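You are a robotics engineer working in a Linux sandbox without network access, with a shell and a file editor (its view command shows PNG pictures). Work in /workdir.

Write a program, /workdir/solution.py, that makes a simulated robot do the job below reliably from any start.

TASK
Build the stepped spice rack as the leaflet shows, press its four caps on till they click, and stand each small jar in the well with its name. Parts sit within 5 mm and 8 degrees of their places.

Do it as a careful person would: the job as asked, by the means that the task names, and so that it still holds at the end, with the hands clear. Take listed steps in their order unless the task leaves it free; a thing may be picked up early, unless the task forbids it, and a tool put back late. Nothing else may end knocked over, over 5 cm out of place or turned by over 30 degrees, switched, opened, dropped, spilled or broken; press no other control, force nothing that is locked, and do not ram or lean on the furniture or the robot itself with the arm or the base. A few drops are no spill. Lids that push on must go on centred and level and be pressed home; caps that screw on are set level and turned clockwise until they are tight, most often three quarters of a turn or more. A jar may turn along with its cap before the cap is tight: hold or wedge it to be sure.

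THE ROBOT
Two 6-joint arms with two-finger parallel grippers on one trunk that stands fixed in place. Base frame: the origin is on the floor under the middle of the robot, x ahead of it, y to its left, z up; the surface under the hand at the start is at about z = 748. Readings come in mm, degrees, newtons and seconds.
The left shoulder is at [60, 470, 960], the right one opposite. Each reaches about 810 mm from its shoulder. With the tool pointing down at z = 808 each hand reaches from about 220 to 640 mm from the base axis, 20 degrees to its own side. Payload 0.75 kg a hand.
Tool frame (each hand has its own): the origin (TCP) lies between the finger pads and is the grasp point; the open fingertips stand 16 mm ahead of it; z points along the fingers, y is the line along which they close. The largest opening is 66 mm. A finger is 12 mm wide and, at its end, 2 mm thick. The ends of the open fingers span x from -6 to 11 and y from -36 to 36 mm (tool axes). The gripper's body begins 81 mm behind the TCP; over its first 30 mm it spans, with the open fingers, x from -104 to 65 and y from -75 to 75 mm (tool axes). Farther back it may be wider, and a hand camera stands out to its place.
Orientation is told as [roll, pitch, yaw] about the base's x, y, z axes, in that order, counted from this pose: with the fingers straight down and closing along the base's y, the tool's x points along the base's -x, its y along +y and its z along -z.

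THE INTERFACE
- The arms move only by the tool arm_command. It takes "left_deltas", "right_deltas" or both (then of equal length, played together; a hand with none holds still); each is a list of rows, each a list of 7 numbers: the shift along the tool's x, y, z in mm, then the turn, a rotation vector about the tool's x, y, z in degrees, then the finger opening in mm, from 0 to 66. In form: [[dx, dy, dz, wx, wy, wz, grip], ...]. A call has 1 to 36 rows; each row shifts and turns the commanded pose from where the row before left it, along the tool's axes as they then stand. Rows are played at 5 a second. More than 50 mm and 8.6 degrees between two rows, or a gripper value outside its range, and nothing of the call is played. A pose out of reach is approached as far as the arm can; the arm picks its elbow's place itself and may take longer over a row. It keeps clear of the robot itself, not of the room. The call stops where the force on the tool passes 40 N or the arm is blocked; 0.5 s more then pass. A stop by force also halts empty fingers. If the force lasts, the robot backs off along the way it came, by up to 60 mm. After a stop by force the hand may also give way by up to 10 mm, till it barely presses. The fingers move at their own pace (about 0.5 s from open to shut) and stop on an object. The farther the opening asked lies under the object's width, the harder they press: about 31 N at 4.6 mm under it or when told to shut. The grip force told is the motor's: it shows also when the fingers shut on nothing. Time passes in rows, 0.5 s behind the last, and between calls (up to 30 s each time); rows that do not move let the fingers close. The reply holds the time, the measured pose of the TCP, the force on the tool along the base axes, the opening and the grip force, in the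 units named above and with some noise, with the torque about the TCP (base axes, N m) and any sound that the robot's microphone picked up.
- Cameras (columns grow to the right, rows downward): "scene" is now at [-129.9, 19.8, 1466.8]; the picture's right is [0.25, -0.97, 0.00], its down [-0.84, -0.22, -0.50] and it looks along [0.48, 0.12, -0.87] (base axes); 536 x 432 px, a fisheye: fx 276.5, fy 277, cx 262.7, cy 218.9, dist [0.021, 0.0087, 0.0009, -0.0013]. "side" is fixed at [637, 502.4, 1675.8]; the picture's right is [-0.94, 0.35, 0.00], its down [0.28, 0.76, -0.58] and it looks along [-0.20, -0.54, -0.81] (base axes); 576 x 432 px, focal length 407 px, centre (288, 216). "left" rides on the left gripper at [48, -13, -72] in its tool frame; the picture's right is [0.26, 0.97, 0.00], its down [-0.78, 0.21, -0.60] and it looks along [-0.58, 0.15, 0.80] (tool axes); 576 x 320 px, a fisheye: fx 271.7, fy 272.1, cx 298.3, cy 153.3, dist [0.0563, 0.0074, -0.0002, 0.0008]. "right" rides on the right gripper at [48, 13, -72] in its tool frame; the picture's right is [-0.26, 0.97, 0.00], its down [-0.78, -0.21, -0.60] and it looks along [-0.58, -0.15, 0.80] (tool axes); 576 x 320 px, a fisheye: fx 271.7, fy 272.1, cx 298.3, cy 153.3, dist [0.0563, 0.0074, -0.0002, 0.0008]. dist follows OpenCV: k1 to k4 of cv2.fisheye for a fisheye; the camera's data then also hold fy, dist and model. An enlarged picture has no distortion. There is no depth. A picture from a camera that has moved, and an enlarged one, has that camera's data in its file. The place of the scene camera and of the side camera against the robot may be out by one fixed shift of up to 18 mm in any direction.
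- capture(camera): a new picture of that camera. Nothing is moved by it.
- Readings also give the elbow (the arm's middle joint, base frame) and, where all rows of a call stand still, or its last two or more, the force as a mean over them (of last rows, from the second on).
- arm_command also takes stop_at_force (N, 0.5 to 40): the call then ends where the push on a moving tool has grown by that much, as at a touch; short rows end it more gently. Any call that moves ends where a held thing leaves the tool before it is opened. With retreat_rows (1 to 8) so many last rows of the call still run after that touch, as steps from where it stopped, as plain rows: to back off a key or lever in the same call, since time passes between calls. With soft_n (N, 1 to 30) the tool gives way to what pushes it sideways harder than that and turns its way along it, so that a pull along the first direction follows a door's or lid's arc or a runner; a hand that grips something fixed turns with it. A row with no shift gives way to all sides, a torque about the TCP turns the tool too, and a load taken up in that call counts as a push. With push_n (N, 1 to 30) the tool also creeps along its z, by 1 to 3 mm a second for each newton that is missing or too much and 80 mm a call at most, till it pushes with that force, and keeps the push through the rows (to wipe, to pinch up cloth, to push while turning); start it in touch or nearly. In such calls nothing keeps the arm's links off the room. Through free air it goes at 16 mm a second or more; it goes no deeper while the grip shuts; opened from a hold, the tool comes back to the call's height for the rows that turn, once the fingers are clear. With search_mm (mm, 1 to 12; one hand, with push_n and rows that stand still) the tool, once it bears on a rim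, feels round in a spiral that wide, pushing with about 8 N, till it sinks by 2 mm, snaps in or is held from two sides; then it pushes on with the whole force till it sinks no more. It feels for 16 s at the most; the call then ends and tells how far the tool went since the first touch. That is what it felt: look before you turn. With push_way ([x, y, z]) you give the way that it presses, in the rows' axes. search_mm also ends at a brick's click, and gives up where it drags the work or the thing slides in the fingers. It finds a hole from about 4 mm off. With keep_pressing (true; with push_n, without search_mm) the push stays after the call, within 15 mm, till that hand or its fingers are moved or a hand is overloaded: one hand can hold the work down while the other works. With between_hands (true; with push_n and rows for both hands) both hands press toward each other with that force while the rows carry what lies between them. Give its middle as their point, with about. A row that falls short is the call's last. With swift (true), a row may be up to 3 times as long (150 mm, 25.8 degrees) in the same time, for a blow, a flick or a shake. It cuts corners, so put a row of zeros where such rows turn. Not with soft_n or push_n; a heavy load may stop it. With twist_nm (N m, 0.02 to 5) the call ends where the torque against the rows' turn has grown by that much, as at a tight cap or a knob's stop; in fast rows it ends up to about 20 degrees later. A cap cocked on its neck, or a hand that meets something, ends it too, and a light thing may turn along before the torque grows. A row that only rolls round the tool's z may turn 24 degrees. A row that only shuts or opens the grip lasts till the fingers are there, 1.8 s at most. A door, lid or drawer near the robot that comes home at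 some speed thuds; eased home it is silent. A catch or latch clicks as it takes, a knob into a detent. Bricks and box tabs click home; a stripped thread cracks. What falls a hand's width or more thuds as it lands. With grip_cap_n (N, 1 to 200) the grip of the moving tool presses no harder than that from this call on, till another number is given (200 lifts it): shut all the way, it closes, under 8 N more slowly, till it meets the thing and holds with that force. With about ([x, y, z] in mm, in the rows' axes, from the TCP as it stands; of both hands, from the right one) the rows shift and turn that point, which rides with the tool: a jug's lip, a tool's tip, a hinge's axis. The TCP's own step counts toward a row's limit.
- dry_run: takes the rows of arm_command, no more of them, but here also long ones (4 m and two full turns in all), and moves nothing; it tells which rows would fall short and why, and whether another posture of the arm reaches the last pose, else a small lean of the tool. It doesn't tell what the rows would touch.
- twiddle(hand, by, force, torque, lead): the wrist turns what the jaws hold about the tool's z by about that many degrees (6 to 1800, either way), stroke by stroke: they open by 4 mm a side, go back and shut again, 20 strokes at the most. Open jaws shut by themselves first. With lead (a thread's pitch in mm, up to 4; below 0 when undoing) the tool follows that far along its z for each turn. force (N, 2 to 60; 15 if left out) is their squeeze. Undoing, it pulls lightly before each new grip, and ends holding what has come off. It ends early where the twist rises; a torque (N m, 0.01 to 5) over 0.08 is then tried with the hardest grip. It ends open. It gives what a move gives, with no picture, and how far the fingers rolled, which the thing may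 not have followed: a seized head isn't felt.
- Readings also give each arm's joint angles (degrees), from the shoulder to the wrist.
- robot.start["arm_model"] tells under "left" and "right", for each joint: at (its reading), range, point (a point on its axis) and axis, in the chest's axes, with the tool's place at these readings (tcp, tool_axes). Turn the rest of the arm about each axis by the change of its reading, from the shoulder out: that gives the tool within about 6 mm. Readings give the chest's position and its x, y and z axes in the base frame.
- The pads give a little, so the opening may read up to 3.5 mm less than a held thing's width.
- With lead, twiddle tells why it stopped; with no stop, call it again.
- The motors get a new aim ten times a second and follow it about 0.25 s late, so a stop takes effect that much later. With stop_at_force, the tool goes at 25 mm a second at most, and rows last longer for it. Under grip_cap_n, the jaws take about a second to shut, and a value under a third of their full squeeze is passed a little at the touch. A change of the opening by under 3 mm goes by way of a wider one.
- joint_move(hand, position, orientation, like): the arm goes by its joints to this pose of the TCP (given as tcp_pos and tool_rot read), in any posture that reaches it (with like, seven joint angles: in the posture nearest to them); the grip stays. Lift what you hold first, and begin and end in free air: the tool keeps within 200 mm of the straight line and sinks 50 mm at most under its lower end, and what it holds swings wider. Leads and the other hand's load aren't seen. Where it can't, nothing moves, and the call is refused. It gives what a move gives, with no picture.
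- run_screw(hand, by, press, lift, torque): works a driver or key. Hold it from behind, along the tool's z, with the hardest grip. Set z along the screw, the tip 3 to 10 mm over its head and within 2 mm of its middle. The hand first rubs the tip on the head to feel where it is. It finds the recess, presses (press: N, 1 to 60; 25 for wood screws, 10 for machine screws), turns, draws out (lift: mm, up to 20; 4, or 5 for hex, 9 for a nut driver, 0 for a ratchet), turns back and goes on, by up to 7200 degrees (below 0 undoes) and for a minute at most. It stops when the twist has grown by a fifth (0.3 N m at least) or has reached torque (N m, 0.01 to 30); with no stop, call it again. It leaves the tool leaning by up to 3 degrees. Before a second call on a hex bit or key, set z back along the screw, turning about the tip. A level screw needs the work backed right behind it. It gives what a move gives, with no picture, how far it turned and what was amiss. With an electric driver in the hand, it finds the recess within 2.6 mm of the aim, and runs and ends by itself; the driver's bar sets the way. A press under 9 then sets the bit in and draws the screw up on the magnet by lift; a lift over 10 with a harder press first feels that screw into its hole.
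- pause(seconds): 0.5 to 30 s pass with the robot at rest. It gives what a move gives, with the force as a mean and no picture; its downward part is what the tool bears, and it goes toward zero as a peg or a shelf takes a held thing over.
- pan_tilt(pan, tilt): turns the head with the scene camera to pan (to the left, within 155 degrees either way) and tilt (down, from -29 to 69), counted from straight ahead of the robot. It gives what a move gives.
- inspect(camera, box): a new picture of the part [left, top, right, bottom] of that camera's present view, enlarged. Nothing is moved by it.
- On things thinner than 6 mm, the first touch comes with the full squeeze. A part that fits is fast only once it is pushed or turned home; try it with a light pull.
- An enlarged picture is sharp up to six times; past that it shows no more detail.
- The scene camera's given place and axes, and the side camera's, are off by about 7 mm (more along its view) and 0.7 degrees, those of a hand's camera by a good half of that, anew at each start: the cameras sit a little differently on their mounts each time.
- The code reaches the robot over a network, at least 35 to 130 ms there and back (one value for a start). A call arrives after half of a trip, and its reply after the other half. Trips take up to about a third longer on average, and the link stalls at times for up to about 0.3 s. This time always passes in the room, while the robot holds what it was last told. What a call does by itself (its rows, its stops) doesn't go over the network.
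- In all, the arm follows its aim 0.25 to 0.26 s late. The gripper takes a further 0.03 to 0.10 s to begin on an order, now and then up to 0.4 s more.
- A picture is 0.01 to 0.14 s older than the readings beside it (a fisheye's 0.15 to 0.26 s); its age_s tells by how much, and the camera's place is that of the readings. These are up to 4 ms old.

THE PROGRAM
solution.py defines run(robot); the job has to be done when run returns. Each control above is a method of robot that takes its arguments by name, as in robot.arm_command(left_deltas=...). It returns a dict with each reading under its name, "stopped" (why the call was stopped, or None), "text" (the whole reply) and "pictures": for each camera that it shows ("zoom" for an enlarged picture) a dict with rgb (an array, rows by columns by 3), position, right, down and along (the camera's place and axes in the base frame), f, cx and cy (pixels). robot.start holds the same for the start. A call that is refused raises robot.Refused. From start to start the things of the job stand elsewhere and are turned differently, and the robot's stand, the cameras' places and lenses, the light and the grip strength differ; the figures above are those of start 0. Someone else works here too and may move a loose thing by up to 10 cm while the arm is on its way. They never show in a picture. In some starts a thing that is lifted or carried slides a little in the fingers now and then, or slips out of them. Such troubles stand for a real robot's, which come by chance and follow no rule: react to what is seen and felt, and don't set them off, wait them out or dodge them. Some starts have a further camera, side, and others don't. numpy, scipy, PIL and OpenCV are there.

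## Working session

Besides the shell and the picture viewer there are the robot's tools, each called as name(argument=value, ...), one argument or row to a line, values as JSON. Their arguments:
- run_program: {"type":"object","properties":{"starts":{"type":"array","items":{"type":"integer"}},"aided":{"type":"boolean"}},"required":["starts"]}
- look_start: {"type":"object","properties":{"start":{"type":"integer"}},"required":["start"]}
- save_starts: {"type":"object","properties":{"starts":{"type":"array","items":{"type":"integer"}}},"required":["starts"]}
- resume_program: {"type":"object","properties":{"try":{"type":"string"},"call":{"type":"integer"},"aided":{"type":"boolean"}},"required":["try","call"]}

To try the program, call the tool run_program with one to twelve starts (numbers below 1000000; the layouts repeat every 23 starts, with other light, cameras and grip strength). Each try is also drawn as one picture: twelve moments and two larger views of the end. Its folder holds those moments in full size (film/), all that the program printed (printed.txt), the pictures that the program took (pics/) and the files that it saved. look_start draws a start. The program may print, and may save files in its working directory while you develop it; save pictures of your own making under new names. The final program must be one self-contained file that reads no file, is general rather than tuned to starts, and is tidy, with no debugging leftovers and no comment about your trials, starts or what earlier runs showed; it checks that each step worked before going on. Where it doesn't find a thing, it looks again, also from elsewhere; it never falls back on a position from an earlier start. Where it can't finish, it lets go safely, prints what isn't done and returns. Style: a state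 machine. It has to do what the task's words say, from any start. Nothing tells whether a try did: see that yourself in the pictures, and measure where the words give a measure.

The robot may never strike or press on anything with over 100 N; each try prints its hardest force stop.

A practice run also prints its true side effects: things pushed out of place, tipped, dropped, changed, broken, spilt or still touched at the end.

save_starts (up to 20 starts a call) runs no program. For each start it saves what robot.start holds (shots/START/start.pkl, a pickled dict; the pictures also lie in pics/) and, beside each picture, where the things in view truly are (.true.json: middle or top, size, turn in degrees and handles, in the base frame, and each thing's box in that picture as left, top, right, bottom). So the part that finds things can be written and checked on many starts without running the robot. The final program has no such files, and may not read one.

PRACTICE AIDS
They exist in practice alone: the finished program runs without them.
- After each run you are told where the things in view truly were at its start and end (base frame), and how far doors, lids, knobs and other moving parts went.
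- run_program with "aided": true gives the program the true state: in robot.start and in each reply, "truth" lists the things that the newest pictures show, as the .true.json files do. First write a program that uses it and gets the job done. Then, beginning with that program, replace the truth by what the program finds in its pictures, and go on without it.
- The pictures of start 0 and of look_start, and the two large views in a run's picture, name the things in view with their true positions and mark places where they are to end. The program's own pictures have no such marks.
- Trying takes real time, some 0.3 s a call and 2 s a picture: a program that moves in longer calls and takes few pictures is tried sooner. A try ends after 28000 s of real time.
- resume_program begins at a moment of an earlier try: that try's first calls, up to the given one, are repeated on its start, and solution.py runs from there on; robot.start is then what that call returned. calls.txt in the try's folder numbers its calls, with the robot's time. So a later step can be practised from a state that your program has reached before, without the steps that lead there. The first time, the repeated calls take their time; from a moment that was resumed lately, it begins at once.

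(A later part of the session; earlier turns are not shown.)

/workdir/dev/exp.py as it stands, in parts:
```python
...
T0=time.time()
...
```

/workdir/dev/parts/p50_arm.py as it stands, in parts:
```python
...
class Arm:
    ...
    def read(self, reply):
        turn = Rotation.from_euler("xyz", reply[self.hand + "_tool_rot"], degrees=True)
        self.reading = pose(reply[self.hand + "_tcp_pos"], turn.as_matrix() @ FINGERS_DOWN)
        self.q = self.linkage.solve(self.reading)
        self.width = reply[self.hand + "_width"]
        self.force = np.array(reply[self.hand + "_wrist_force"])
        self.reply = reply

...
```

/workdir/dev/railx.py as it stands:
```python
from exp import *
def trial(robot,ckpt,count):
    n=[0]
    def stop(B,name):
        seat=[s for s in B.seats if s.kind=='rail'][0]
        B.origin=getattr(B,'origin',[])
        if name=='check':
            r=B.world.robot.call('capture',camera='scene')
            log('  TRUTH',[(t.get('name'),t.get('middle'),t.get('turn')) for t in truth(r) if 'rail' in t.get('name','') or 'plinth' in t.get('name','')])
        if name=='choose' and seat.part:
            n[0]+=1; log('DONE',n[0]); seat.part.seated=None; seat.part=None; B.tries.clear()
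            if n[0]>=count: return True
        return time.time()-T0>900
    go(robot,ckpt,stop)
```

```bash
cd /workdir; wc -l dev/parts/*.py; cat dev/parts/p90_machine.py
```

```text
   102 dev/parts/p10_geometry.py
    94 dev/parts/p20_kinematics.py
   159 dev/parts/p30_shapes.py
   162 dev/parts/p35_kit.py
   300 dev/parts/p40_fitting.py
    43 dev/parts/p45_gripper.py
   291 dev/parts/p50_arm.py
    97 dev/parts/p55_plan.py
   254 dev/parts/p57_finder.py
   277 dev/parts/p70_planning.py
   340 dev/parts/p75_world.py
   164 dev/parts/p80_seats.py
   543 dev/parts/p90_machine.py
  2826 total
# ----------------------------------------------------------------------------------------------
# The state machine
# ----------------------------------------------------------------------------------------------

class Builder:
    """Each state does one piece of the work, checks it, and returns the state that follows."""

    LOOKOUTS = ((30, 60), (-60, 130), (-90, 20), (-70, 290), (80, 300), (-60, 450), (100, 450),
                (170, 300))
    SITES = ((0, 0), (25, 0), (41, 0), (30, 10), (30, -10), (15, 18), (15, -18))
    TAPS = (0.0, 0.8, -0.8, 1.6, -1.6, 0.4, -0.4, 2.4, -2.4)
    PRESSING = (8.0, 14.0, 20.0, 26.0)

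    def __init__(self, robot):
        self.world = World(robot)
        self.seats = leaflet_seats()
        self.site = self.seat = self.part = self.transfer = self.socket = None
        self.tries = collections.Counter()
        self.pressed, self.sited, self.origin = {}, False, []

    def run(self, state):
        while state:
            self.checkpoint(state)  # DEV
            try:
                state = state()
            except Bumped:
                log("  BUMPED", __import__("sys").exc_info()[1])
                state = self.recover

    def checkpoint(self, state):  # DEV
        pass  # DEV

    def again(self, what, limit):
        """Counts a try at something for the present seat; false once there have been too many."""
        self.tries[self.seat, what] += 1
        return self.tries[self.seat, what] <= limit

    @property
    def arm(self):
        return self.transfer.arm

    @property
    def berth(self):
        """The room that the hand leaves to loose parts; it shrinks where no route was found."""
        return BERTH * max(1.0 - self.tries[self.seat, "crowded"] / 2.0, 0.0)

    def lookouts(self, arm):
        spots = [(x, y * arm.side, 0) for x, y in self.LOOKOUTS]
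        return place(self.world.one("board").frame, spots)

    # Finding things

    def survey(self):
        """Finds the parts with the head camera, and calibrates both arms against them."""
        world = self.world
        if not self.again("survey", 3):
            return self.finish
        tiles = world.survey()
        if tiles is None or world.missing("plinth"):
            return self.survey
        views = [view for arm in world.arms for view in world.calibrate(arm, self.lookouts(arm))]
        world.review(tiles, views)
        if any(world.missing(kind) for kind in STOCK):
            world.sift(views, tiles + views)
        if not (world.find_front(tiles) or world.find_front(views)):
            return self.survey
        log("missing", {k: world.missing(k) for k in STOCK if world.missing(k)})
        return self.choose

    def search(self):
        """Finds the rack and the missing parts with the head camera, then from over the bench."""
        world = self.world
        if not self.again("search", 8):
            return self.finish
        world.park()
        tiles = world.screened(world.head.tiles())
        world.follow_rack(tiles)
        world.discover(tiles)
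        for arm in world.arms:
            for spot in self.lookouts(arm):
                if not self.seat or self.candidates():
                    return self.choose
                views = world.calibrate(arm, [spot])
                world.sift(views, views + tiles)
        return self.choose

    def candidates(self):
        """The loose parts for the present seat; one that is already at the seat goes first."""
        parts = [part for part in self.world.loose() if part.name == self.seat.name]
        return [part for part in parts if length(part.position - self.goal[:3, 3]) < 30.0] or parts

    @property
    def goal(self):
        return self.world.one("plinth").frame @ self.seat.frame

    # Setting the plinth within reach

    def best_site(self):
        """The pose, a little nearer or turned, in which the empty seats are easiest to reach."""
        world, costs, frames = self.world, [], []
        plinth, board = world.one("plinth"), Terrain([world.one("board")])
        for pull, turn in self.SITES:
            frame = shifted(plinth.frame @ flat_pose(0, 0, 0, turn), (-pull, 0.0, 0.0))
            cost = 6.0 * (pull > 0) + pull / 20.0 + abs(turn) / 4.0
            if pull and board.gap(frame[None], body_points(plinth.shape), 4.0)[0] < -5.0:
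                continue
            built = world.obstacles(*world.rack(), *world.loose()) + [Part("plinth", frame)]
            for seat in self.seats:
                part = Part(seat.kind, frame @ seat.frame)
                if seat.part is None and cost < min(costs, default=np.inf):
                    transfer = Planner(world.arms, part, built).easiest([part.frame])
                    cost += transfer.cost if transfer else 40.0
                built.append(part)
            costs.append(cost)
            frames.append(frame)
            log("site", pull, turn, round(cost))
        return frames[np.argmin(costs)]

    def draw_near(self):
        """Slides the plinth to its site, with a hand on each of the two sides."""
        world, plinth = self.world, self.world.one("plinth")
        self.site = self.best_site() if self.site is None else self.site
        way = twist_between(plinth.frame, self.site)
        self.sited = length(way * (1, 1, 0, 0, 0, 2)) < 5.0 or not self.again("draw", 8)
        if self.sited:
            return self.choose
        stages = [nudged(plinth.frame, share * way) for share in (0.5, 1.0)]
        ground = Terrain([Part("plinth", stage) for stage in stages], floor=0.0)
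        for part in world.loose():
            if ground.level(place(part.frame, body_points(part.shape)), 10.0).any():
                return self.move_aside(part, [surroundings(plinth.shape, self.site, 40.0)])
        passed = [Part(part.kind, plinth.frame @ inverse(stage) @ part.frame)
                  for part in world.loose() for stage in stages]
        sides = sorted(world.rack()[1:], key=lambda side: -side.position[1])
        holds = [Planner([arm], side, world.obstacles(side) + passed, berth=BERTH).easiest([side.frame])
                 for arm, side in zip(world.arms, sides)]
        self.sited = not all(holds)
        if self.sited:
            return self.choose
        log("DRAW", way, [(hold.cost, hold.grasp.tool[:3, 3].round()) for hold in holds])
        for hold, side in zip(holds, sides):
            arm, tool = hold.arm, side.frame @ hold.grasp.tool
            opening, rise = self.clearances(side, tool, hold.grasp.width)
            world.move(arm, arm.lifted(tool, rise), opening)
            fit = world.look(arm, [rack_doubt(world.rack())])
            if not fit or fit.doubted:
                return self.recover
            arm.column(side.frame @ hold.grasp.tool, rise, 0.0)
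        self.pull(plinth)
        log("  left to go", twist_between(plinth.frame, self.site))
        return self.draw_near

    def pull(self, plinth):
        """Both hands shut on the rack, slide it to its site and let go; then it is found anew."""
        world, way, rows = self.world, twist_between(plinth.frame, self.site), {}
        openings = [arm.opening for arm in world.arms]
        for arm in world.arms:
            tools = [nudged(arm.tool, share * way, plinth.position) for share in np.linspace(0, 1, 14)]
            arm.grip(0.0)
            push = 3.0 * unit((tools[-1] - tools[0])[:3, 3]) - 1.5 * UP
            rows[arm] = arm.rows(arm.aims(arm.path(tools), push))
        send(rows)
        restore({part: self.site @ part.seated for part in world.rack()})
        for arm, opening in zip(world.arms, openings):
            arm.grip(opening)
        for arm in world.arms:
            arm.column(arm.tool, 0.0, 35.0)
        world.park()
        world.follow_rack(world.screened([world.head.zoom(plinth, 60.0)]))

    # Bringing a part

    def choose(self):
        """Takes the next step of the leaflet and plans how a part gets there."""
        world = self.world
        self.seat = next((seat for seat in self.seats if seat.part is None), None)
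        if self.seat and self.seat.kind == "shelf" and not self.sited:
            return self.draw_near
        if self.unclicked():
            return self.press
        if self.seat is None:
            return self.inspect
        if not self.candidates():
            return self.search
        routes = [(route, part) for part in self.candidates() if (route := self.route(part))]
        if not routes:
            return self.make_way
        route, self.part = min(routes, key=lambda entry: entry[0][0].cost)
        self.transfer = route[0]
        log("STEP", self.seat.words, "cost %.1f" % route[0].cost, [(t.arm.hand, *np.round(t.end[:2, 3]).tolist()) for t in route], "grasp", np.round(self.transfer.grasp.tool[:3, 3]), "tilt %.0f" % (180 - lean_of(route[-1].end @ route[-1].grasp.tool)))
        return self.fetch

    def route(self, part):
        """The transfers that take a part to the present seat, if possible in a hold not yet tried."""
        fresh = [grasp for grasp in GRASPS[part.kind] if self.tries[self.seat, grasp] < 3]
        arms, others = self.world.arms, self.world.obstacles(part)
        route = Planner(arms, part, others, fresh, self.berth).route(self.goal)
        if not route and fresh != GRASPS[part.kind]:
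            route = Planner(arms, part, others, berth=self.berth).route(self.goal)
        return route

    def make_way(self):
        """Moves a neighbour that leaves the hand no room at a part or at its seat."""
        world, wanted = self.world, self.candidates()[0]
        ends = [wanted.frame, self.goal]
        nearest = sorted((part for part in world.loose() if part is not wanted), key=lambda part: min(
            wanted.shape.distance(place(inverse(end), [part.middle]))[0] for end in ends))[:5]
        for count, part in enumerate(nearest, 1):
            others = world.obstacles(wanted, *nearest[:count])
            if Planner(world.arms, wanted, others, berth=self.berth).route(self.goal):
                return self.move_aside(part, [surroundings(wanted.shape, end, 90.0) for end in ends])
        return self.give_up_on(wanted)

    def move_aside(self, part, reserved):
        planner = Planner(self.world.arms, part, self.world.obstacles(part), berth=self.berth)
        route = planner.route(None, reserved)
        if not route:
            return self.give_up_on(part)
        self.part, self.transfer = part, route[0]
        log("ASIDE", part.name, np.round(part.position), [(t.arm.hand, *np.round(t.end[:2, 3]).tolist()) for t in route])
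        return self.fetch

    def give_up_on(self, part):
        """No route was found: plans with less room to spare, and after that looks again."""
        self.part = part
        return self.choose if self.again("crowded", 2) else self.lose

    def clearances(self, part, tool, width):
        """The opening with which to come at a part, and the rise over it and its neighbours."""
        opening = Terrain(self.world.obstacles(part)).opening(tool, width)
        rises = np.arange(25.0, 120.0, 5.0)
        tools = np.array([shifted(tool, rise * UP) for rise in rises])
        gaps = Terrain([part, *self.world.loose()]).finger_gap(tools, opening, 14.0)
        return opening, rises[np.argmax(gaps > 10.0)]

    def fetch(self):
        """Goes to the part, makes sure that it is still there, and takes it."""
        world, arm, part, grasp = self.world, self.arm, self.part, self.transfer.grasp
        if not self.again("fetch", 16):
            return self.finish
        part.frame = self.transfer.start
        self.origin = [part.frame] * bool(part.position[2] < BOARD_TOP + 3.0 and not part.round)
        tool = part.frame @ grasp.tool
        opening, rise = self.clearances(part, tool, grasp.width)
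        world.transit(arm, arm.lifted(tool, rise), opening)
        rivals = part.lookalikes(self.tries[self.seat, "fetch"] > 2 or not part.upright)
        fit = world.look(arm, [part.resting_doubt()], None if part.round else part, rivals)
        if not fit or fit.doubted:
            return self.lose
        if world.refresh(fit.views[:1], world.neighbours(part, tool[:3, 3])):
            return self.search
        if length(part.position - self.transfer.start[:3, 3]) > 6.0:
            return self.choose
        tool = part.frame @ grasp.tool
        arm.column(tool, rise, 0.0)
        fit = world.look(arm, [part.doubt((1.0, 1.0, 0.3), (0.0, 0.0, 0.7))])
        if not fit or fit.doubted:
            arm.column(tool, 0.0, rise)
            return self.lose
        tool = part.frame @ grasp.tool
        log("  before closing", twist_between(np.eye(4), inverse(tool) @ arm.tool))
        if length(twist_between(tool, arm.tool)[:3]) > 2.0:
            arm.slide([tool] * 2)
        offset = twist_between(np.eye(4), inverse(tool) @ arm.tool)
        arm.grip(0.0)
        log("  width", arm.width)
        if not -5.0 < arm.width - grasp.width < 2.5:
            arm.grip(opening)
            arm.column(tool, 0.0, rise)
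            return self.lose
        arm.held = part
        arm.grasp = grasp.tool @ nudged(np.eye(4), offset * (1, 0, 1, 0, 1, 0))
        arm.column(arm.tool, 0.0, 30.0)
        return self.carry

    def lose(self):
        """The part is not where it was thought to be."""
        self.world.parts.remove(self.part)
        return self.search

    def holding(self):
        return self.arm.width > self.transfer.grasp.width - 6.0

    def weigh_up(self, doubts=(), rivals=(), head=False):
        """Measures how the part sits in the fingers; false if that cannot be seen."""
        arm, part = self.arm, self.part
        part.frame = arm.load
        axes = rotation((0, 0, yaw_of(arm.tool @ flat_pose(0, 0, 0, 90)) - 90.0))
        shift = (0.7, 1.5, 1.5) if part.round else (1.7, 1.2, 1.7)
        doubt = part.doubt(shift, (1.0, 2.5, 1.0), pose(place(arm.tool, FINGERTIP), axes))
        slid = [shifted(part.frame, -depth * UP) for depth in (5.0, 10.0, 15.0, 21.0)]
        axis = arm.tool[:3, 1] * math.copysign(1.0, np.cross(part.middle - doubt[2][:3], -UP) @ arm.tool[:3, 1])
        swung = [nudged(part.frame, np.r_[0, 0, 0, angle * axis], doubt[2])
                 for angle in (-9.0, -4.5, 4.5, 9.0, 14.0, 19.0, 25.0)]
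        fit = self.world.look(arm, [doubt, *doubts], part if head or not part.round else None,
                              [*rivals, *slid, *swung, *part.lookalikes()])
        return bool(fit) and not any(group in fit.doubted for group in ([part], self.world.rack()))

    def carry(self):
        """Takes the part to over its seat, or puts it down where it can be taken anew."""
        world, arm, part, end = self.world, self.arm, self.part, self.transfer.end
        if self.transfer.final:
            self.socket = Socket(self.seat, world.rack(), inverse(self.goal) @ end)
            world.transit(arm, arm.lifted(self.socket.approach(12.0) @ arm.grasp, 13.0))
            return self.insert
        world.transit(arm, arm.lifted(end @ arm.grasp, 25.0))
        if not self.weigh_up() and not self.holding():
            return self.recover
        arm.column(end @ arm.grasp, 25.0, -1.0)
        self.let_go(shifted(end, (arm.load - end)[:3, 3] * (1, 1, 0)))
        fit = world.look(arm, [part.resting_doubt()])
        return self.choose if fit and not fit.doubted else self.lose

    def let_go(self, frame):
        arm, part = self.arm, self.part
        tool, part.frame = arm.tool, frame
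        arm.grip(Terrain(self.world.obstacles(part)).opening(tool, self.transfer.grasp.width))
        arm.held = None
        arm.column(tool, 0.0, 35.0)

    # Mounting it

    def insert(self):
        """Lines the part up over its seat by sight, works it in, and sees whether it went in."""
        arm, part, socket, joint = self.arm, self.part, self.socket, self.socket.joint
        self.tries.update([(self.seat, "insert"), (self.seat, self.transfer.grasp)])
        attempt = self.tries[self.seat, "insert"]
        head = attempt > 1 and part.kind != "cap"
        if not self.again(self.transfer, 6):
            return self.recover
        if not self.weigh_up(socket.doubts(), head=head):
            if not self.holding() or not self.again((self.transfer, "unseen"), 2):
                return self.recover
            arm.go(shifted(arm.tool, 6.0 * UP))
            return self.insert
        sunk = joint.entry - socket.miss(arm.load)[:, 2].min()
        if sunk > 0.0:
            arm.column(arm.tool, 0.0, sunk + 10.0)
        if part.kind == "rail":
            return self.tap
        ways = [socket.way_in(first, attempt) for first in range(socket.count)]
        first = int(np.argmin([arm.effort(way[0] @ arm.grasp, place(socket.plinth.frame, foot))
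                               for way, foot in zip(ways, self.seat.feet)]))
        hover, *way = ways[first]
        if part.kind == "shelf" and socket.miss(arm.load)[:, 2].max() > joint.entry + 15.0:
            arm.go(socket.approach(11.0) @ arm.grasp)
        for _ in range(3):
            arm.go(hover @ arm.grasp)
            error = socket.miss(arm.load) - socket.miss(hover)
            log("  hover miss", first, error.round(1).tolist())
            if np.abs(error[first, :2]).max() < 0.9:
                break
        arm.slide([frame @ arm.grasp for frame in way])
        felt = arm.load
        log("  felt", socket.miss(felt).round(1).tolist())
        seen = self.weigh_up(socket.doubts(), socket.rivals(joint.tried), head)
        log("  IN?", seen, socket.miss(arm.load).round(1).tolist())
        signs = [arm.load] * seen + [felt] * part.round
        if not (self.holding() and signs
                and all(socket.holds(frame, joint.stuck - 2.8) for frame in signs)):
            arm.slide([frame @ arm.grasp for frame in socket.way_out(arm.load)])
            return self.insert
        if joint.tried:
            heights = np.linspace(joint.tried, -1.5, round(joint.tried / 3) + 2)[1:]
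            arm.slide([socket.over(height) @ arm.grasp for height in heights])
            log("  sunk", socket.miss(arm.load).round(1).tolist())
        self.let_go(socket.over(0.0))
        return self.check

    def felt_height(self):
        """How far over their place the fingertips have stopped."""
        home = self.socket.over(0.0) @ self.arm.grasp
        return (place(self.arm.tool, FINGERTIP) - place(home, FINGERTIP))[2]

    def tap(self):
        """Taps the rail on the ears of the posts, ever a little aside, till its notches take them.

        Sliding it along would not do, as the posts sway with it.
        """
        arm, socket = self.arm, self.socket
        for aside in self.TAPS:
            spot = EAR * BACK + aside * LEFT
            over, *down = (socket.frame(spot + height * UP) @ arm.grasp
                           for height in (24.5, 22.0, 19.5, 18.5, 18.0))
            arm.go(over)
            arm.slide(down, np.outer((0.0, 0.0, 3.5, 7.0), -UP))
            log("  tap", aside, "%.1f" % self.felt_height(), socket.miss(arm.load).round(1).tolist())
            if self.felt_height() < 15.0:
                return functools.partial(self.sink, aside)
            arm.slide([down[0], over])
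        return self.insert

    def sink(self, aside):
        """Draws the rail across the ears till its near end drops in, and shuffles the far end in."""
        arm, socket = self.arm, self.socket
        for start, end in ((EAR, -4.5), (0.0, 5.5), (0.0, -6.0)):
            path = Path(start * BACK + aside * LEFT + 9.0 * UP).move((end - start) * BACK, 11)
            path.move(-end * BACK, 4).move(-6.0 * UP, 3)
            arm.slide([socket.frame(offsets) @ arm.grasp for offsets in path.offsets], -3.0 * UP)
            log("  sweep", end, "%.1f" % self.felt_height(), socket.miss(arm.load).round(1).tolist())
            if self.felt_height() < 7.5:
                break
        else:
            arm.slide([frame @ arm.grasp for frame in socket.way_out(arm.load)])
            return self.insert
        arm.slide([socket.frame(aside * LEFT) @ arm.grasp] * 2)
        tool, across = arm.tool, arm.tool[:3, 1]
        log("  home", "%.1f" % self.felt_height(), socket.miss(arm.load).round(1).tolist())
        arm.grip(self.transfer.grasp.width + 5.0)
        path = Path(np.zeros(3))
        for reach in (3.4, 4.3, 5.2):
            path.sweep(reach * across)
        arm.slide([shifted(tool, offset) for offset in path.offsets])
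        self.let_go(socket.over(0.0))
        return self.check

    def check(self):
        """Sees whether the part stays in its seat; a doubtful sight is checked from elsewhere."""
        world, arm, part, socket = self.world, self.arm, self.part, self.socket
        sightings = []
        for number, view in enumerate(range(part.kind == "side", 4)):
            part.frame = socket.over(0.0)
            if view and not world.visit(arm, part.middle, view, socket.broadside):
                break
            play = part.doubt(*((2.5, 3.0) if number > 1 else (1.2, 0.9)))
            fit = world.look(arm, [play, *socket.doubts()], part if view or not part.round else None,
                             socket.rivals(0.0)[1:])
            if fit and [part] not in fit.doubted:
                log("  STAYS", socket.miss(part.frame).round(1).tolist())
                if socket.holds(part.frame, socket.joint.home):
                    self.seat.part, part.seated = part, self.seat.frame @ socket.spin
                    return self.choose
                sightings.append(part.frame)
                if len(sightings) == 2:
                    break
        if not sightings:
            return self.lose
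        part.frame = sightings[-1]
        return self.choose

    def unclicked(self):
        """Seats of caps not yet pressed, or pressed before one was heard to come off."""
        sounds = self.world.robot.sounds
        seats = [seat for seat in self.seats if seat.kind == "cap" and seat.part]
        owing = sounds["snap"] - sounds["pop"] < len(seats)
        return [seat for seat in seats if seat.part not in self.pressed
                or (owing and self.pressed[seat.part] < sounds["pop"])]

    def press(self):
        """Presses a cap with shut fingertips, harder and harder, until it clicks."""
        world, sounds, seat = self.world, self.world.robot.sounds, self.unclicked()[-1]
        cap, socket = seat.part, Socket(seat, world.rack(), np.eye(4))
        self.transfer = world.touch([place(socket.over(0.0), CAP_HEIGHT * UP)], cap)
        if not self.transfer or not self.again(("press", seat), 6):
            return self.finish
        log("PRESS", seat.words, self.arm.hand, "%.1f" % self.transfer.cost, dict(sounds))
        arm, tool = self.arm, self.transfer.start @ self.transfer.grasp.tool
        touch = inverse(socket.over(0.0)) @ tool
        world.transit(arm, arm.lifted(tool, 25.0), 0.0)
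        fit = world.look(arm, socket.doubts())
        if not fit or world.rack() in fit.doubted:
            return self.recover
        tool, snaps = socket.over(0.0) @ touch, sounds["snap"]
        arm.go(shifted(tool, 10.0 * UP))
        arm.column(tool, 10.0, 0.0)
        for force in self.PRESSING:
            arm.lean(tool, -force * UP)
            height = (arm.tool - tool)[2, 3]
            log("  press", force, (arm.tool - tool)[:3, 3], arm.force)
            if sounds["snap"] > snaps or height < -6.0:
                break
        arm.relax()
        arm.column(tool, 0.0, 30.0)
        if sounds["snap"] > snaps or -6.0 < height < 4.5:
            self.pressed[cap] = sounds["pop"]
            return self.choose
        self.seat, self.part, self.socket = seat, cap, socket
        seat.part = cap.seated = None
        self.pressed.pop(cap, None)
        cap.frame = socket.over(height)
        return self.check if height < 0.0 else self.choose

    # Troubles, and the end

    def recover(self):
        """Backs off after something unforeseen; a part still held is put down to be taken anew."""
        world = self.world
        if not self.again("recover", 8):
            return self.finish
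        for arm in world.arms:
            if not arm.parked:
                arm.relax()
                if arm.held and not self.holding():
                    world.parts.remove(arm.held)
                    arm.held = None
                if not arm.held and arm.width > arm.opening + 3.0:
                    arm.grip(min(arm.width + 8.0, FULL_OPENING))
                arm.column(arm.tool, 0.0, 90.0 if arm.held else 30.0)
        if not world.rack():
            return self.survey
        if not any(arm.held for arm in world.arms):
            return self.search
        arm, part = self.arm, self.part
        if world.follow_rack(world.screened([world.head.zoom(world.one("plinth"), 100.0)])):
            return self.carry
        planner = Planner([arm], part, world.obstacles(part),
                          [Grasp(arm.grasp, self.transfer.grasp.width, 0.0)])
        transfer = planner.put_down(self.origin)
        if not transfer:
            return self.finish
        self.transfer = transfer
        return self.carry

    def inspect(self):
        """With the hands out of the way, sees that every jar still stands in its well."""
        world = self.world
        world.park()
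        views = world.screened([world.head.zoom(world.one("plinth"), 30.0)])
        world.follow_rack(views)
        gone = world.refresh(views, [seat.part for seat in self.seats if seat.kind == "jar"])
        for seat in self.seats:
            if seat.part in gone:
                seat.part = None
        return self.choose if gone else self.finish

    def finish(self):
        """Lets go of anything still held, takes the hands away, and tells what is not done."""
        world = self.world
        with contextlib.suppress(Bumped):
            if any(arm.held for arm in world.arms):
                arm, terrain = self.arm, Terrain(world.obstacles(self.part))
                drop = world.clearance(arm, terrain, arm.q[None], 0.0, arm.width)
                arm.column(shifted(arm.tool, -max(drop, 0.0) * UP), max(drop, 0.0), 0.0)
                self.let_go(arm.load)
            world.park()
        undone = [seat.words for seat in self.seats if seat.part is None]
        undone += ["click of the " + seat.words for seat in self.unclicked()]
        print("Not done: " + ", ".join(undone) if undone else "The rack is built and filled.")


def run(robot):
    builder = Builder(robot)
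    builder.run(builder.survey)
```

```bash
cd /workdir; ls runs/027_start51; cat runs/027_start51/printed.txt | tail -30; cat dev/exp.py; cat dev/stub.py; cat dev/lib.py
```

```text
calls.txt
ckpt_271.pkl
film
film.png
fit070.jpg
fit071.jpg
log.txt
pics
printed.txt
replies.pkl
solution.py
"""dev helpers for experiments"""
from viz import *
import lib,time,os
START=int(os.getcwd().split('start')[-1]) if 'start' in os.getcwd() else 0
if 'start' in os.getcwd(): LOGFILE[0]=open('log.txt','w')
def truth(r):
    t=r.get('truth') or []; return t['things'] if isinstance(t,dict) else t
N=[0]
def shown(self,fit):
    N[0]+=1; cv2.imwrite('fit%03d.jpg'%N[0],np.hstack([np.pad(i,((0,(536 if len(fit.views)>1 else len(i))-len(i)),(0,0),(0,0))) for i in [draw(v,fit.bodies) for v in fit.views]]))
    f=lambda t:'('+' '.join('%.1f'%x for x in t).replace('-0.0','0').replace('0.0','0')+')'
    log('   look %d sup %.2f %d'%(N[0],*fit.support()),*['| cam '+f(u.twist) if isinstance(u.members[0],View) else '| %s %.2f %d w%.2f %s'%(u.members[0].name,*fit.support(*u.members),fit.weakest(u),f(u.twist)) for u in fit.unknowns if len(u.members)>1 or not isinstance(u.members[0],View)])
World.shown=shown
def rel(A,B):
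    D=inverse(A)@B; return np.r_[D[:3,3],rotation_vector(D[:3,:3])]
CUR=[None,0]
class Replay:
    '''offline robot: plays back the replies of a run (or only its pictures)'''
    Refused=KeyError
    def __init__(s,run):
        s.dir='/workdir/runs/'+run; s.R={}; s.start=None
        import glob
        ns=[int(l.split()[0]) for l in open(s.dir+'/calls.txt') if 'capture' in l or 'inspect' in l]
        ps=sorted(glob.glob(s.dir+'/pics/*.png'),key=lambda p:int(p.split('/')[-1].split('_')[0])); s.P=dict(zip(ns[::-1],ps[::-1]))
        try:
            o=open(s.dir+'/replies.pkl','rb')
            while True: n,k,kw,r=pickle.load(o); s.R[n]=k,r
        except (EOFError,FileNotFoundError): pass
    def __getattr__(s,k):
        import glob,json
        def f(**kw):
            n=CUR[1]; k0,r=s.R.get(n,(k,{'text':'','pictures':{}}))
            assert k0==k,(n,k0,k)
            for p in [s.P[n]] if n in s.P else []:
                c=p[:-4].split('_')[-1]
                if c not in r['pictures']:
                    j=json.load(open(p[:-4]+'.json')); r['pictures'][c]=j
                r['pictures'][c]['rgb']=cv2.imread(p)[:,:,::-1]
            return r
        return f
def replay(run,call):
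    import sys
    sys.modules['__main__'].Refused=KeyError; os.chdir('/workdir/v'); LOGFILE[0]=sys.stdout; attach(Replay(run)); World.PICTURE_DELAY=0
    return load('%s/ckpt_%d.pkl'%(run,call))
class Proxy:
    def __getattr__(s,k):
        if k.startswith('__'): raise AttributeError(k)
        v=getattr(CUR[0],k)
        if k in('start','Refused'): return v
        def f(*a,**kw):
            CUR[1]+=1; r=v(*a,**kw)
            if not isinstance(CUR[0],Replay):
                with open('replies.pkl','ab') as o: pickle.dump((CUR[1],k,kw,{**r,'pictures':{c:{a:b for a,b in p.items() if a!='rgb'} for c,p in r.get('pictures',{}).items()}}),o)
            if r.get('stopped'): log('   STOP',k,r['stopped'])
            for line in r['text'].split('\n'):
                if 'sound' in line.lower() or 'heard' in line.lower(): log('   TEXT',line[:200])
            return r
        return f
def attach(robot): CUR[0]=robot; return Proxy()
def save(X,tag,quiet=False): pickle.dump((X,CUR[1],N[0]),open('ckpt_%s.pkl'%tag,'wb'))
def load(path):
    X,CUR[1],N[0]=pickle.load(open('/workdir/runs/'+path,'rb'))
    for p in X[0].world.parts: p.shape=SHAPES[p.kind]
    return X
def _gs(self):
    d=dict(self.__dict__); d.pop('tone',None); d.pop('reply',None); return d
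def _ss(self,d):
    self.__dict__.update(d); self.tone=cv2.GaussianBlur(self.rgb.astype(np.float32)+24.0,(0,0),0.7)
View.__getstate__=_gs; View.__setstate__=_ss
T0=time.time()
def checkpoint(self,state):
    state=getattr(state,"func",state)
    t=self.world.arms[0].reply.get('time_s',0),self.world.arms[1].reply.get('time_s',0)
    if state.__name__ in ('choose','recover','search'):
        save((self,state.__name__),str(CUR[1]),quiet=True)
    log('[%s call %d t %.0f cpu %.0f real %.0f]'%(state.__name__,CUR[1],max(t),time.process_time(),time.time()-T0))
    if STOP[0] and STOP[0](self,state.__name__): raise SystemExit
STOP=[None]
Builder.checkpoint=checkpoint
def go(robot,ckpt=None,stop=None):
    robot=attach(robot); cv2.setNumThreads(1); STOP[0]=stop
    if ckpt:
        B,name=load(ckpt); B.tries.clear()
    else: B,name=Builder(robot),'survey'
    try: B.run(getattr(B,name))
    except SystemExit: pass
    except Exception:
        import traceback; log(traceback.format_exc()); print(traceback.format_exc()[-300:])
import sys,os; sys.path.insert(0,'/workdir/dev')
os.environ['OMP_NUM_THREADS']='1'
from exp import go
def run(robot): go(robot)
"""dev: all parts in one namespace"""
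import glob as _g, os as _o
for _f in sorted(_g.glob('/workdir/dev/parts/p*.py')):
    exec(compile(open(_f).read(), _f, 'exec'), globals())
```

```bash
cd /workdir; cat dev/parts/p50_arm.py dev/parts/p80_seats.py
```

```text
# ----------------------------------------------------------------------------------------------
# Arms: calibration against what the hand camera sees, and moves that allow for sag and friction
# ----------------------------------------------------------------------------------------------

ROWS_PER_CALL = 36


class Bumped(Exception):
    """A move was stopped before its end."""


class Listener:
    """Passes calls on to the robot, and counts the sounds that its replies report."""

    def __init__(self, robot):
        self.start, self.Refused = robot.start, robot.Refused
        self.robot, self.sounds = robot, collections.Counter()

    def call(self, control, **arguments):
        reply = getattr(self.robot, control)(**arguments)
        self.sounds.update(re.findall(r"[a-z]+", " ".join(re.findall(r"heard:(.*)", reply["text"]))))
        return reply


class Calibration:
    """Maps an arm's joint readings to where its tool and its camera truly are."""

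    JOINTS, BASE, SAG, MOUNT = slice(0, 6), slice(6, 12), slice(12, 18), slice(18, 24)
    PRIOR = np.array([1.2, 2.0, 2.0, 2.5, 2.5, 2.5, 10.0, 10.0, 4.0, 0.3, 0.3, 0.5,
                      1e-3, 0.06, 0.1, 0.6, 0.6, 1e-3, 3.5, 3.5, 3.5, 0.45, 0.45, 0.45])
    NOISE = np.diag(np.array([0.45, 0.45, 0.45, 0.12, 0.12, 0.12]) ** 2)

    def __init__(self, linkage, mount):
        self.linkage, self.mount = linkage, mount
        self.values = np.zeros(len(self.PRIOR))
        self.covariance = np.diag(self.PRIOR**2)
        self.sightings = []
        self.local = np.zeros(6)

    @property
    def shoulder(self):
        return self.linkage.shoulder + self.values[self.BASE][:3]

    def offsets(self, q):
        return self.values[self.JOINTS] + self.values[self.SAG] * self.linkage.weight(q)

    def modelled(self, q):
        return nudged(self.linkage.forward(q + self.offsets(q)), self.values[self.BASE],
                      self.linkage.shoulder)

    def tool(self, q):
        return nudged(self.modelled(q), self.local)

    def camera(self, tool):
        return tool @ nudged(self.mount, self.values[self.MOUNT])

    def rough_joints(self, tools):
        """Joint angles for many poses at once, without the small terms."""
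        base = nudged(np.eye(4), self.values[self.BASE], self.linkage.shoulder)
        return self.linkage.solve(inverse(base) @ tools) - self.values[self.JOINTS]

    def joints(self, tool):
        """The readings at which the tool is at this pose; NaN if it is out of reach."""
        q = self.rough_joints(nudged(tool, -self.local))
        return q - self.values[self.SAG] * self.linkage.weight(q)

    def slope(self, q):
        """The camera's modelled pose, and its twist for a unit of each value."""
        tool = self.modelled(q)
        camera = self.camera(tool)
        joints = self.linkage.jacobian(q + self.offsets(q), camera[:3, 3])
        base = np.eye(6)
        base[:3, 3:] = np.radians(np.cross(np.eye(3), camera[:3, 3] - self.linkage.shoulder)).T
        return camera, np.hstack([joints, base, joints * self.linkage.weight(q),
                                  np.kron(np.eye(2), tool[:3, :3])])

    def doubt(self, q):
        """Covariance of the camera's pose at these readings."""
        slope = self.slope(q)[1]
        return slope @ self.covariance @ slope.T + 2.0 * self.NOISE

    def learn(self, q, camera, information):
        """Adds a measured camera pose and fits all values anew."""
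        weight = np.linalg.inv(np.linalg.inv(information + 1e-6 * np.eye(6)) + self.NOISE)
        self.sightings.append((q, camera, weight))
        del self.sightings[12:-24]
        for _ in range(2):
            normal, push = np.diag(self.PRIOR**-2), -self.values / self.PRIOR**2
            for readings, seen, weight in self.sightings:
                expected, slope = self.slope(readings)
                miss = twist_between(expected, seen)
                if len(self.sightings) > 4:
                    weight = weight / math.sqrt(1.0 + miss @ weight @ miss / 20.0)
                normal += slope.T @ weight @ slope
                push += slope.T @ weight @ miss
            self.covariance = np.linalg.inv(normal)
            self.values = self.values + self.covariance @ push
        tool = camera @ inverse(self.camera(np.eye(4)))
        self.local = twist_between(self.modelled(q), tool)


class Arm:
    """One arm with its gripper. Poses are true ones, in the frame of the head camera's survey."""

    GIVE = np.array([0.14, 0.14, 0.13, 0.55, 0.45, 0.55])
    FRICTION = np.array([0.17, 0.10, 0.37, 0.15, 0.15, 0.15])
    LOADED_FRICTION = np.array([0.0, 0.09, 0.0, 0.0, 0.0, 0.0])

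    def __init__(self, robot, hand):
        self.robot, self.hand = robot, hand
        self.side = 1.0 if hand == "left" else -1.0
        shoulder = np.add(robot.start["arm_model"][hand]["point"][1], robot.start["chest position"])
        self.linkage = Linkage(shoulder, hand == "left")
        self.read(robot.start)
        self.aim = self.reading
        self.opening = FULL_OPENING
        self.held, self.grasp = None, None
        told = View(robot.start["pictures"][hand]).told
        self.calibration = Calibration(self.linkage, inverse(self.reading) @ told)
        self.parking = self.linkage.solve(pose((150.0, 720.0 * self.side, 1100.0),
                                               tool_axes(60.0 * self.side)))

    def read(self, reply):
        turn = Rotation.from_euler("xyz", reply[self.hand + "_tool_rot"], degrees=True)
        self.reading = pose(reply[self.hand + "_tcp_pos"], turn.as_matrix() @ FINGERS_DOWN)
        self.q = self.linkage.solve(self.reading)
        self.width = reply[self.hand + "_width"]
        self.force = np.array(reply[self.hand + "_wrist_force"])
        self.reply = reply

    @property
    def tool(self):
        return self.calibration.tool(self.q)

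    @property
    def load(self):
        """The pose of the held part."""
        return self.tool @ inverse(self.grasp)

    @property
    def parked(self):
        return np.abs(self.q - self.parking).max() < 8.0

    def effort(self, tool, point):
        """Ranks tool poses by their strain, and like ones by how far from the camera a point is."""
        return strain(self.calibration.joints(tool)) + 0.002 * place(inverse(tool), point)[0]

    def screens(self):
        """The arm as bodies that hide things from other cameras, each with a margin."""
        points = self.linkage.chain(self.q)[1]
        found = [(Body(gripper_shape(self.width, HAND_BOXES), self.tool), 3.0)]
        for start, end in zip(points[1:3], points[2:4]):
            axes = Rotation.align_vectors(end - start, UP)[0].as_matrix()
            link = Shape().drum(0, 0, LINK_RADIUS, -40.0, length(end - start) + 40.0)
            found.append((Body(link, pose(start, axes)), 10.0))
        return found

    def yielding(self, q, force, point=None):
        """How far the joints give way to a force on the tool."""
        return self.GIVE * np.degrees(force @ self.linkage.jacobian(q, point)[:3]) / 1000.0

    def lead(self, q, way):
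        """How far the command must run ahead of joints that move this way."""
        weight = self.linkage.weight(q)
        friction = self.FRICTION + self.LOADED_FRICTION * np.abs(weight)
        lead = np.sign(way) * friction - self.GIVE * weight
        if self.held:
            middle = place(self.linkage.forward(q) @ inverse(self.grasp), self.held.shape.middle)
            lead += self.yielding(q, WEIGHTS[self.held.kind] * UP, middle)
        return lead

    def swing(self, q):
        """A move by the joints through free air; unlike rows, it leaves no drift in the command."""
        aim = self.linkage.forward(q + self.lead(q, q - self.q))
        angles = Rotation.from_matrix(aim[:3, :3] @ FINGERS_DOWN).as_euler("xyz", degrees=True)
        try:
            self.read(self.robot.call("joint_move", hand=self.hand, position=aim[:3, 3].tolist(),
                                      orientation=angles.tolist(),
                                      like=np.insert(q, 2, 0.0).tolist()))
        except self.robot.Refused:
            log("   REFUSED", __import__('sys').exc_info()[1])
            return self.travel([q])
        self.aim = self.reading if self.reply["stopped"] else aim
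        if self.reply["stopped"]:
            raise Bumped(self.reply["stopped"])

    def rows(self, aims):
        """The rows that lead the command through these poses, split where a step is too long."""
        rows = []
        for aim in aims:
            twist = twist_between(self.aim, aim)
            count = math.ceil(max(length(twist[:3]) / 49.0, length(twist[3:]) / 8.4, 1e-6))
            for stop in [nudged(self.aim, twist * k / count) for k in range(1, count)] + [aim]:
                step = inverse(self.aim) @ stop
                rows.append([*step[:3, 3].tolist(), *rotation_vector(step[:3, :3]).tolist(),
                             float(self.opening)])
                self.aim = stop
        return rows

    def aims(self, path, push):
        """The commands that take the joints along a path, with a push (N, world axes) at the tool."""
        if not np.isfinite(path).all():
            raise Bumped("out of reach")
        q, lead, aims = self.q, self.linkage.solve(self.aim) - self.q, []
        friction = lead - self.lead(q, np.zeros(6))
        for target, force in zip(path, np.broadcast_to(push, (len(path), 3))):
            give = self.yielding(target, force)
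            way = np.where(np.abs(target - q) < 0.02, target - q + give, target - q)
            lead = self.lead(target, np.zeros(6))
            most = self.lead(target, np.ones(6)) - lead
            friction = np.clip(friction + 2.0 * most * way / 0.16, -most, most)
            aims.append(self.linkage.forward(target + lead + friction + give))
            q = target
        return aims

    def play(self, aims):
        send({self: self.rows(aims)})

    def follow(self, path, push=0.0):
        """Moves through joint readings, a row each."""
        self.play(self.aims(path, push))

    def relax(self):
        """Sets the command so that the hand pushes on nothing."""
        self.play([self.linkage.forward(self.q + self.lead(self.q, np.zeros(6)))])

    def travel(self, stations):
        """Rows along straight lines in joint space, easing in and out."""
        fine = np.vstack([np.linspace(a, b, 40) for a, b in zip([self.q, *stations], stations)])
        tools = np.array([self.linkage.forward(q) for q in fine])
        steps = np.abs(np.diff(tools, axis=0))
        effort = np.maximum(np.linalg.norm(steps[:, :3, 3], axis=1) / 42.0,
                            np.linalg.norm(steps[:, :3, :3], axis=(1, 2)) / 0.18)
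        effort = np.r_[0.0, np.cumsum(effort + 1e-9)]
        rows = math.ceil(effort[-1]) + 2
        pace = np.minimum(np.minimum(np.arange(rows), np.arange(rows)[::-1]) + 1.0, 3.0)
        marks = effort[-1] * np.cumsum(pace) / pace.sum()
        self.follow(np.array([np.interp(marks, effort, joint) for joint in fine.T]).T)

    def lifted(self, tool, rise):
        """The posture with the tool this much higher, drawn in where the reach would not do."""
        wrist = place(tool, -WRIST_TO_TCP * UP) - self.calibration.shoulder
        reach = max(length(wrist), 598.0 - rise / 30.0)
        excess = length(wrist[:2]) - math.sqrt(max(reach**2 - (wrist[2] + rise) ** 2, 0.0))
        inward = -max(excess, 0.0) * unit(wrist * (1, 1, 0))
        return self.calibration.joints(shifted(tool, rise * UP + inward))

    def column(self, tool, first, last):
        """Moves straight up or down between two heights over a pose, slowly near the pose."""
        marks = np.linspace(math.sqrt(first + 4.0), math.sqrt(last + 4.0),
                            math.ceil(abs(last - first) / 10.0) + 2)[1:] ** 2 - 4.0
        self.follow(np.array([self.lifted(tool, rise) for rise in marks]))

    def go(self, tool):
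        """A short move through free air."""
        q = self.calibration.joints(tool)
        if not np.isfinite(q).all():
            raise Bumped("out of reach")
        self.swing(q)

    def path(self, tools):
        return np.array([self.calibration.joints(tool) for tool in tools])

    def slide(self, tools, push=0.0):
        """A move in touch with things, a row for each tool pose."""
        self.follow(self.path(tools), push)

    def lean(self, tool, push):
        """Pushes (N, world axes) on what the tool touches at this pose."""
        q = self.calibration.joints(tool)
        give = self.yielding(q, push)
        self.play([self.linkage.forward(q + self.lead(q, give) + give)] * 2)

    def grip(self, opening):
        self.opening = opening
        self.play([self.aim])


def send(rows):
    """Plays the rows of one arm, or as many rows of each arm together."""
    robot, count = next(iter(rows)).robot, min(map(len, rows.values()))
    for first in range(0, count, ROWS_PER_CALL):
        reply = robot.call("arm_command", **{arm.hand + "_deltas": own[first:first + ROWS_PER_CALL]
                                             for arm, own in rows.items()})
        for arm in rows:
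            arm.read(reply)
            arm.aim = arm.reading if reply["stopped"] else arm.aim
        if reply["stopped"]:
            raise Bumped(reply["stopped"])


# ----------------------------------------------------------------------------------------------
# The leaflet's steps, and the motions by which a part is worked into its place
# ----------------------------------------------------------------------------------------------

# How a kind of part is mounted: the points at which it goes in, the kind that carries it, and the
# heights over its seat at which it first touches, at which it sticks if it is not lined up, down to
# which it is tried, and under which it counts as home.
Joint = collections.namedtuple("Joint", "feet carrier entry stuck tried home")
BACK, LEFT = np.eye(3)[:2]
EAR = 3.5
ENDS = ((0, SIDE_Y, 0), (0, -SIDE_Y, 0))
JOINTS = {"side": Joint(((75, 0, 0), (-75, 0, 0)), "plinth", GROOVE_DEPTH, GROOVE_DEPTH, 5.5, 4.5),
          "shelf": Joint(ENDS, "side", PEG_HEIGHT, PEG_HEIGHT, 16.0, 6.0),
          "rail": Joint(ENDS, "side", 20.0, 10.0, 3.0, 4.5),
          "jar": Joint(((0, 0, 0),), "shelf", WELL_DEPTH, WELL_DEPTH, 0.0, 4.0),
          "cap": Joint(((0, 0, 0),), "side", PEG_HEIGHT - SHELF_THICKNESS, 7.0, 0.0, 10.0)}


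class Seat:
    """A part's place in the plinth's frame, and the part once it is there."""

    def __init__(self, kind, name, position, words):
        self.kind, self.name, self.words = kind, name, words
        self.frame = pose(position)
        self.feet = place(self.frame, JOINTS[kind].feet)
        self.part = None


def leaflet_seats():
    """All places, in the order in which the leaflet has them filled."""
    floor = PLINTH_HEIGHT - GROOVE_DEPTH
    ends = {"left": SIDE_Y, "right": -SIDE_Y}
    tiers = {"light shelf": LOW_PEG, "dark shelf": HIGH_PEG}
    seats = [Seat("side", "side", (0, y, floor), f"{end} side") for end, y in ends.items()]
    seats += [Seat("shelf", name, (x, 0, floor + z), name) for name, (x, z) in tiers.items()]
    seats += [Seat("cap", "cap", (x, y, floor + z + SHELF_THICKNESS), f"{end} cap of the {name}")
              for name, (x, z) in tiers.items() for end, y in ends.items()]
    seats.append(Seat("rail", "rail", (RAIL_SEAT[0], 0, floor + RAIL_SEAT[1]), "rail"))
    for name, (x, z) in reversed(tiers.items()):
        height = floor + z + SHELF_THICKNESS - WELL_DEPTH
        seats += [Seat("jar", spice, (x, (well - 2) * WELL_PITCH, height), f"{spice} jar")
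                  for well, spice in enumerate(reversed(WELLS[name]))]
    return seats


def rack_doubt(rack):
    """How the plinth, with all that is on it, may have slid."""
    return rack, own_spread(rack[0].frame, (1.5, 1.5, 0.0), (0.0, 0.0, 0.4)), rack[0].position


class Path:
    """The offsets of a part's feet from their places, row by row."""

    def __init__(self, offsets):
        self.offsets = [offsets]

    def move(self, change, steps):
        start = self.offsets[-1]
        self.offsets += [start + change * (step + 1) / steps for step in range(steps)]
        return self

    def sweep(self, way):
        """Once to and fro."""
        steps = 4 * round(0.6 + np.abs(way).max() / 1.8)
        self.move(0.0, steps)
        for step in range(1, steps):
            self.offsets[-1 - step] -= way * math.sin(2 * math.pi * step / steps)
        return self


class Socket:
    """A seat as it stands now: it follows the measured poses of the parts that carry it.

    Offsets are in the rack's axes, a row for each foot; spin is the part's turn in its seat.
    """

    def __init__(self, seat, rack, spin):
        self.seat, self.rack, self.spin = seat, rack, spin
        self.plinth, self.joint, self.count = rack[0], JOINTS[seat.kind], len(seat.feet)
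        bearers = [part for part in rack if part.kind == self.joint.carrier]
        self.carriers = [min(bearers, key=lambda part: part.shape.distance(
            place(inverse(part.seated), [foot]))[0]) for foot in seat.feet]

    @property
    def broadside(self):
        """The direction from which the heights of both feet show best; zero for a single foot."""
        return self.plinth.frame[:3, :3] @ unit(np.cross(UP, self.seat.feet[0] - self.seat.feet[-1]))

    def anchors(self):
        """How far each opening is from where the plinth alone would have it."""
        into, mouths = inverse(self.plinth.frame), self.seat.feet + self.joint.entry * UP
        return np.array([place(into @ part.frame @ inverse(part.seated), mouth) - mouth
                         for part, mouth in zip(self.carriers, mouths)])

    def frame(self, offsets):
        """The part's pose with its feet at these offsets."""
        offsets = self.anchors() + offsets
        span = self.seat.feet[0] - self.seat.feet[-1]
        turn = np.degrees(np.cross(span, offsets[0] - offsets[-1]) / max(span @ span, 1.0))
        moved = nudged(self.seat.frame, np.r_[offsets.mean(axis=0), turn])
        return self.plinth.frame @ moved @ self.spin

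    def over(self, heights):
        return self.frame(np.multiply.outer(heights, UP))

    def miss(self, frame):
        """The offsets of a part at this pose."""
        feet = place(inverse(self.plinth.frame) @ frame @ inverse(self.spin), self.joint.feet)
        return feet - self.seat.feet - self.anchors()

    def holds(self, frame, height):
        """Whether a part at this pose is in line with the openings and under a height."""
        miss = self.miss(frame)
        return np.abs(miss[:, :2]).max() < 3.8 and miss[:, 2].max() < height

    def doubts(self):
        """Sets the mounted parts back to their seats, and tells how they may have shifted."""
        for part in self.rack:
            part.frame = self.plinth.frame @ part.seated
        return [rack_doubt(self.rack)] + [
            part.doubt((0.5, 0.4, 0.0), (0.6 * (part.kind == "side"), 0.0, 0.15), part.frame)
            for part in dict.fromkeys(self.carriers) if part is not self.plinth]

    def rivals(self, lowest):
        """The poses in which each foot has either sunk to a height or stayed on top."""
        levels = sorted({lowest, self.joint.stuck, self.joint.entry})
        return [self.over(heights) for heights in itertools.product(levels, repeat=self.count)]

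    def approach(self, rise):
        """A pose over the openings; a shelf keeps to the front, clear of the step behind it."""
        return self.frame((self.joint.entry + rise) * UP
                          - 7.0 * (self.seat.kind == "shelf") * BACK)

    def way_in(self, first, attempt):
        """Poses from just over the openings down; later attempts aim a little off, this way or that."""
        kind, entry = self.seat.kind, self.joint.entry
        leading = (np.arange(self.count) == first)[:, None]
        if kind == "side":
            path = self.side_path(leading)
        else:
            path = Path((entry + 2.5 + 4.0 * ~leading) * UP).move(-4.5 * UP, 3)
        if kind == "shelf":
            path.sweep(1.8 * BACK * leading).move(-(3.0 + ~leading) * UP, 3)
            path.sweep(2.5 * BACK * ~leading)
        elif kind == "jar":
            path.sweep(1.8 * BACK).sweep(2.0 * LEFT)
        path.move(self.joint.tried * UP - path.offsets[-1], 4)
        aside = 1.3 * (attempt > 2) * rotation((0, 0, 150.0 * attempt))[:, 0]
        return [self.frame(offsets + aside) for offsets in path.offsets]

    def side_path(self, leading):
        """One corner dips into the groove short of its end and is drawn there; the other follows."""
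        ahead = BACK if leading[0, 0] else -BACK
        path = Path((self.joint.entry + 2.5 + 7.0 * ~leading) * UP - 3.5 * ahead)
        path.move(-5.0 * UP, 3).sweep(2.2 * LEFT).move(-2.5 * UP * leading, 1).move(6.5 * ahead, 4)
        return path.move(-7.0 * UP * ~leading - ahead, 3).sweep(2.2 * LEFT * ~leading)

    def way_out(self, frame):
        """Poses that lift a part straight off the openings and level it."""
        miss = self.miss(frame)
        clear = miss * (1, 1, 0) + (self.joint.entry + 7.0) * UP
        return [self.frame(offsets) for offsets in np.linspace(miss, clear, 7)[1:]]
```

```bash
cd /workdir; python - <<'E'
s=open('dev/railx.py').read()
s=s.replace("    n=[0]\n","    n=[0]; T=[]\n").replace("return time.time()-T0>900","T.append(time.time()); return T[-1]-T[0]>900")
open('dev/railx.py','w').write(s)
E
cat dev/railx.py
```

```text
from exp import *
def trial(robot,ckpt,count):
    n=[0]; T=[]
    def stop(B,name):
        seat=[s for s in B.seats if s.kind=='rail'][0]
        B.origin=getattr(B,'origin',[])
        if name=='check':
            r=B.world.robot.call('capture',camera='scene')
            log('  TRUTH',[(t.get('name'),t.get('middle'),t.get('turn')) for t in truth(r) if 'rail' in t.get('name','') or 'plinth' in t.get('name','')])
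        if name=='choose' and seat.part:
            n[0]+=1; log('DONE',n[0]); seat.part.seated=None; seat.part=None; B.tries.clear()
            if n[0]>=count: return True
        T.append(time.time()); return T[-1]-T[0]>900
    go(robot,ckpt,stop)
```

resume_program(
  try="026_start51",
  call=271,
  aided=true,
)

```text
start 51: the program ran to its end; ended at 884 s after 179 calls; force stops 0; side effects: none; picture: runs/028_start51/film.png
truly, at the start (base frame, mm): spice rack plinth middle [550.0, 40.0, 770.0], turned -90.0 degrees; stepped side middle [385.0, 130.0, 822.0], turned -180.0 degrees; stepped side middle [385.0, -50.0, 822.0], turned -180.0 degrees; small salt jar middle [623.0, -313.0, 795.0], turned -23.0 degrees; small paprika jar middle [410.0, -218.0, 795.0], turned 178.0 degrees; small dill jar middle [413.0, -342.0, 795.0], turned -163.0 degrees; small turmeric jar middle [508.0, -415.0, 783.0], turned -135.0 degrees; small pepper jar middle [386.0, -438.0, 783.0], turned -122.0 degrees; light jar shelf middle [490.0, 310.0, 767.0], turned 0.0 degrees; small cinnamon jar middle [577.0, -169.0, 795.0], turned 129.0 degrees; small poppy jar middle [611.0, -246.0, 795.0], turned 126.0 degrees; small curry jar middle [577.0, -435.0, 783.0], turned 160.0 degrees; small sumac jar middle [483.0, -323.0, 795.0], turned -64.0 degrees; small rose jar middle [724.0, -404.0, 768.0], turned 77.0 degrees; dark jar shelf middle [526.0, 396.0, 767.0], turned 6.0 degrees; notched rail middle [490.0, 243.0, 770.0], turned 0.0 degrees
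truly, at the end (base frame, mm): spice rack plinth middle [511.0, 41.0, 770.0], turned -90.0 degrees; stepped side middle [511.0, 186.0, 830.0], turned -90.0 degrees; stepped side middle [511.0, -104.0, 830.0], turned -90.0 degrees; small salt jar middle [540.0, -319.0, 795.0], turned -42.0 degrees; small paprika jar middle [410.0, -218.0, 795.0], turned 178.0 degrees; small dill jar middle [413.0, -342.0, 795.0], turned -163.0 degrees; small turmeric jar middle [508.0, -415.0, 783.0], turned -135.0 degrees; small pepper jar middle [386.0, -438.0, 783.0], turned -122.0 degrees; light jar shelf middle [470.0, 42.0, 805.0], turned -90.0 degrees; small cinnamon jar middle [499.0, -193.0, 795.0], turned 114.0 degrees; small poppy jar middle [611.0, -246.0, 795.0], turned 126.0 degrees; small curry jar middle [577.0, -435.0, 783.0], turned 160.0 degrees; small sumac jar middle [483.0, -323.0, 795.0], turned -64.0 degrees; small rose jar middle [724.0, -404.0, 768.0], turned 77.0 degrees; dark jar shelf middle [533.0, 41.0, 853.0], turned -90.0 degrees; notched rail middle [574.0, 41.0, 883.0], turned -90.0 degrees
```

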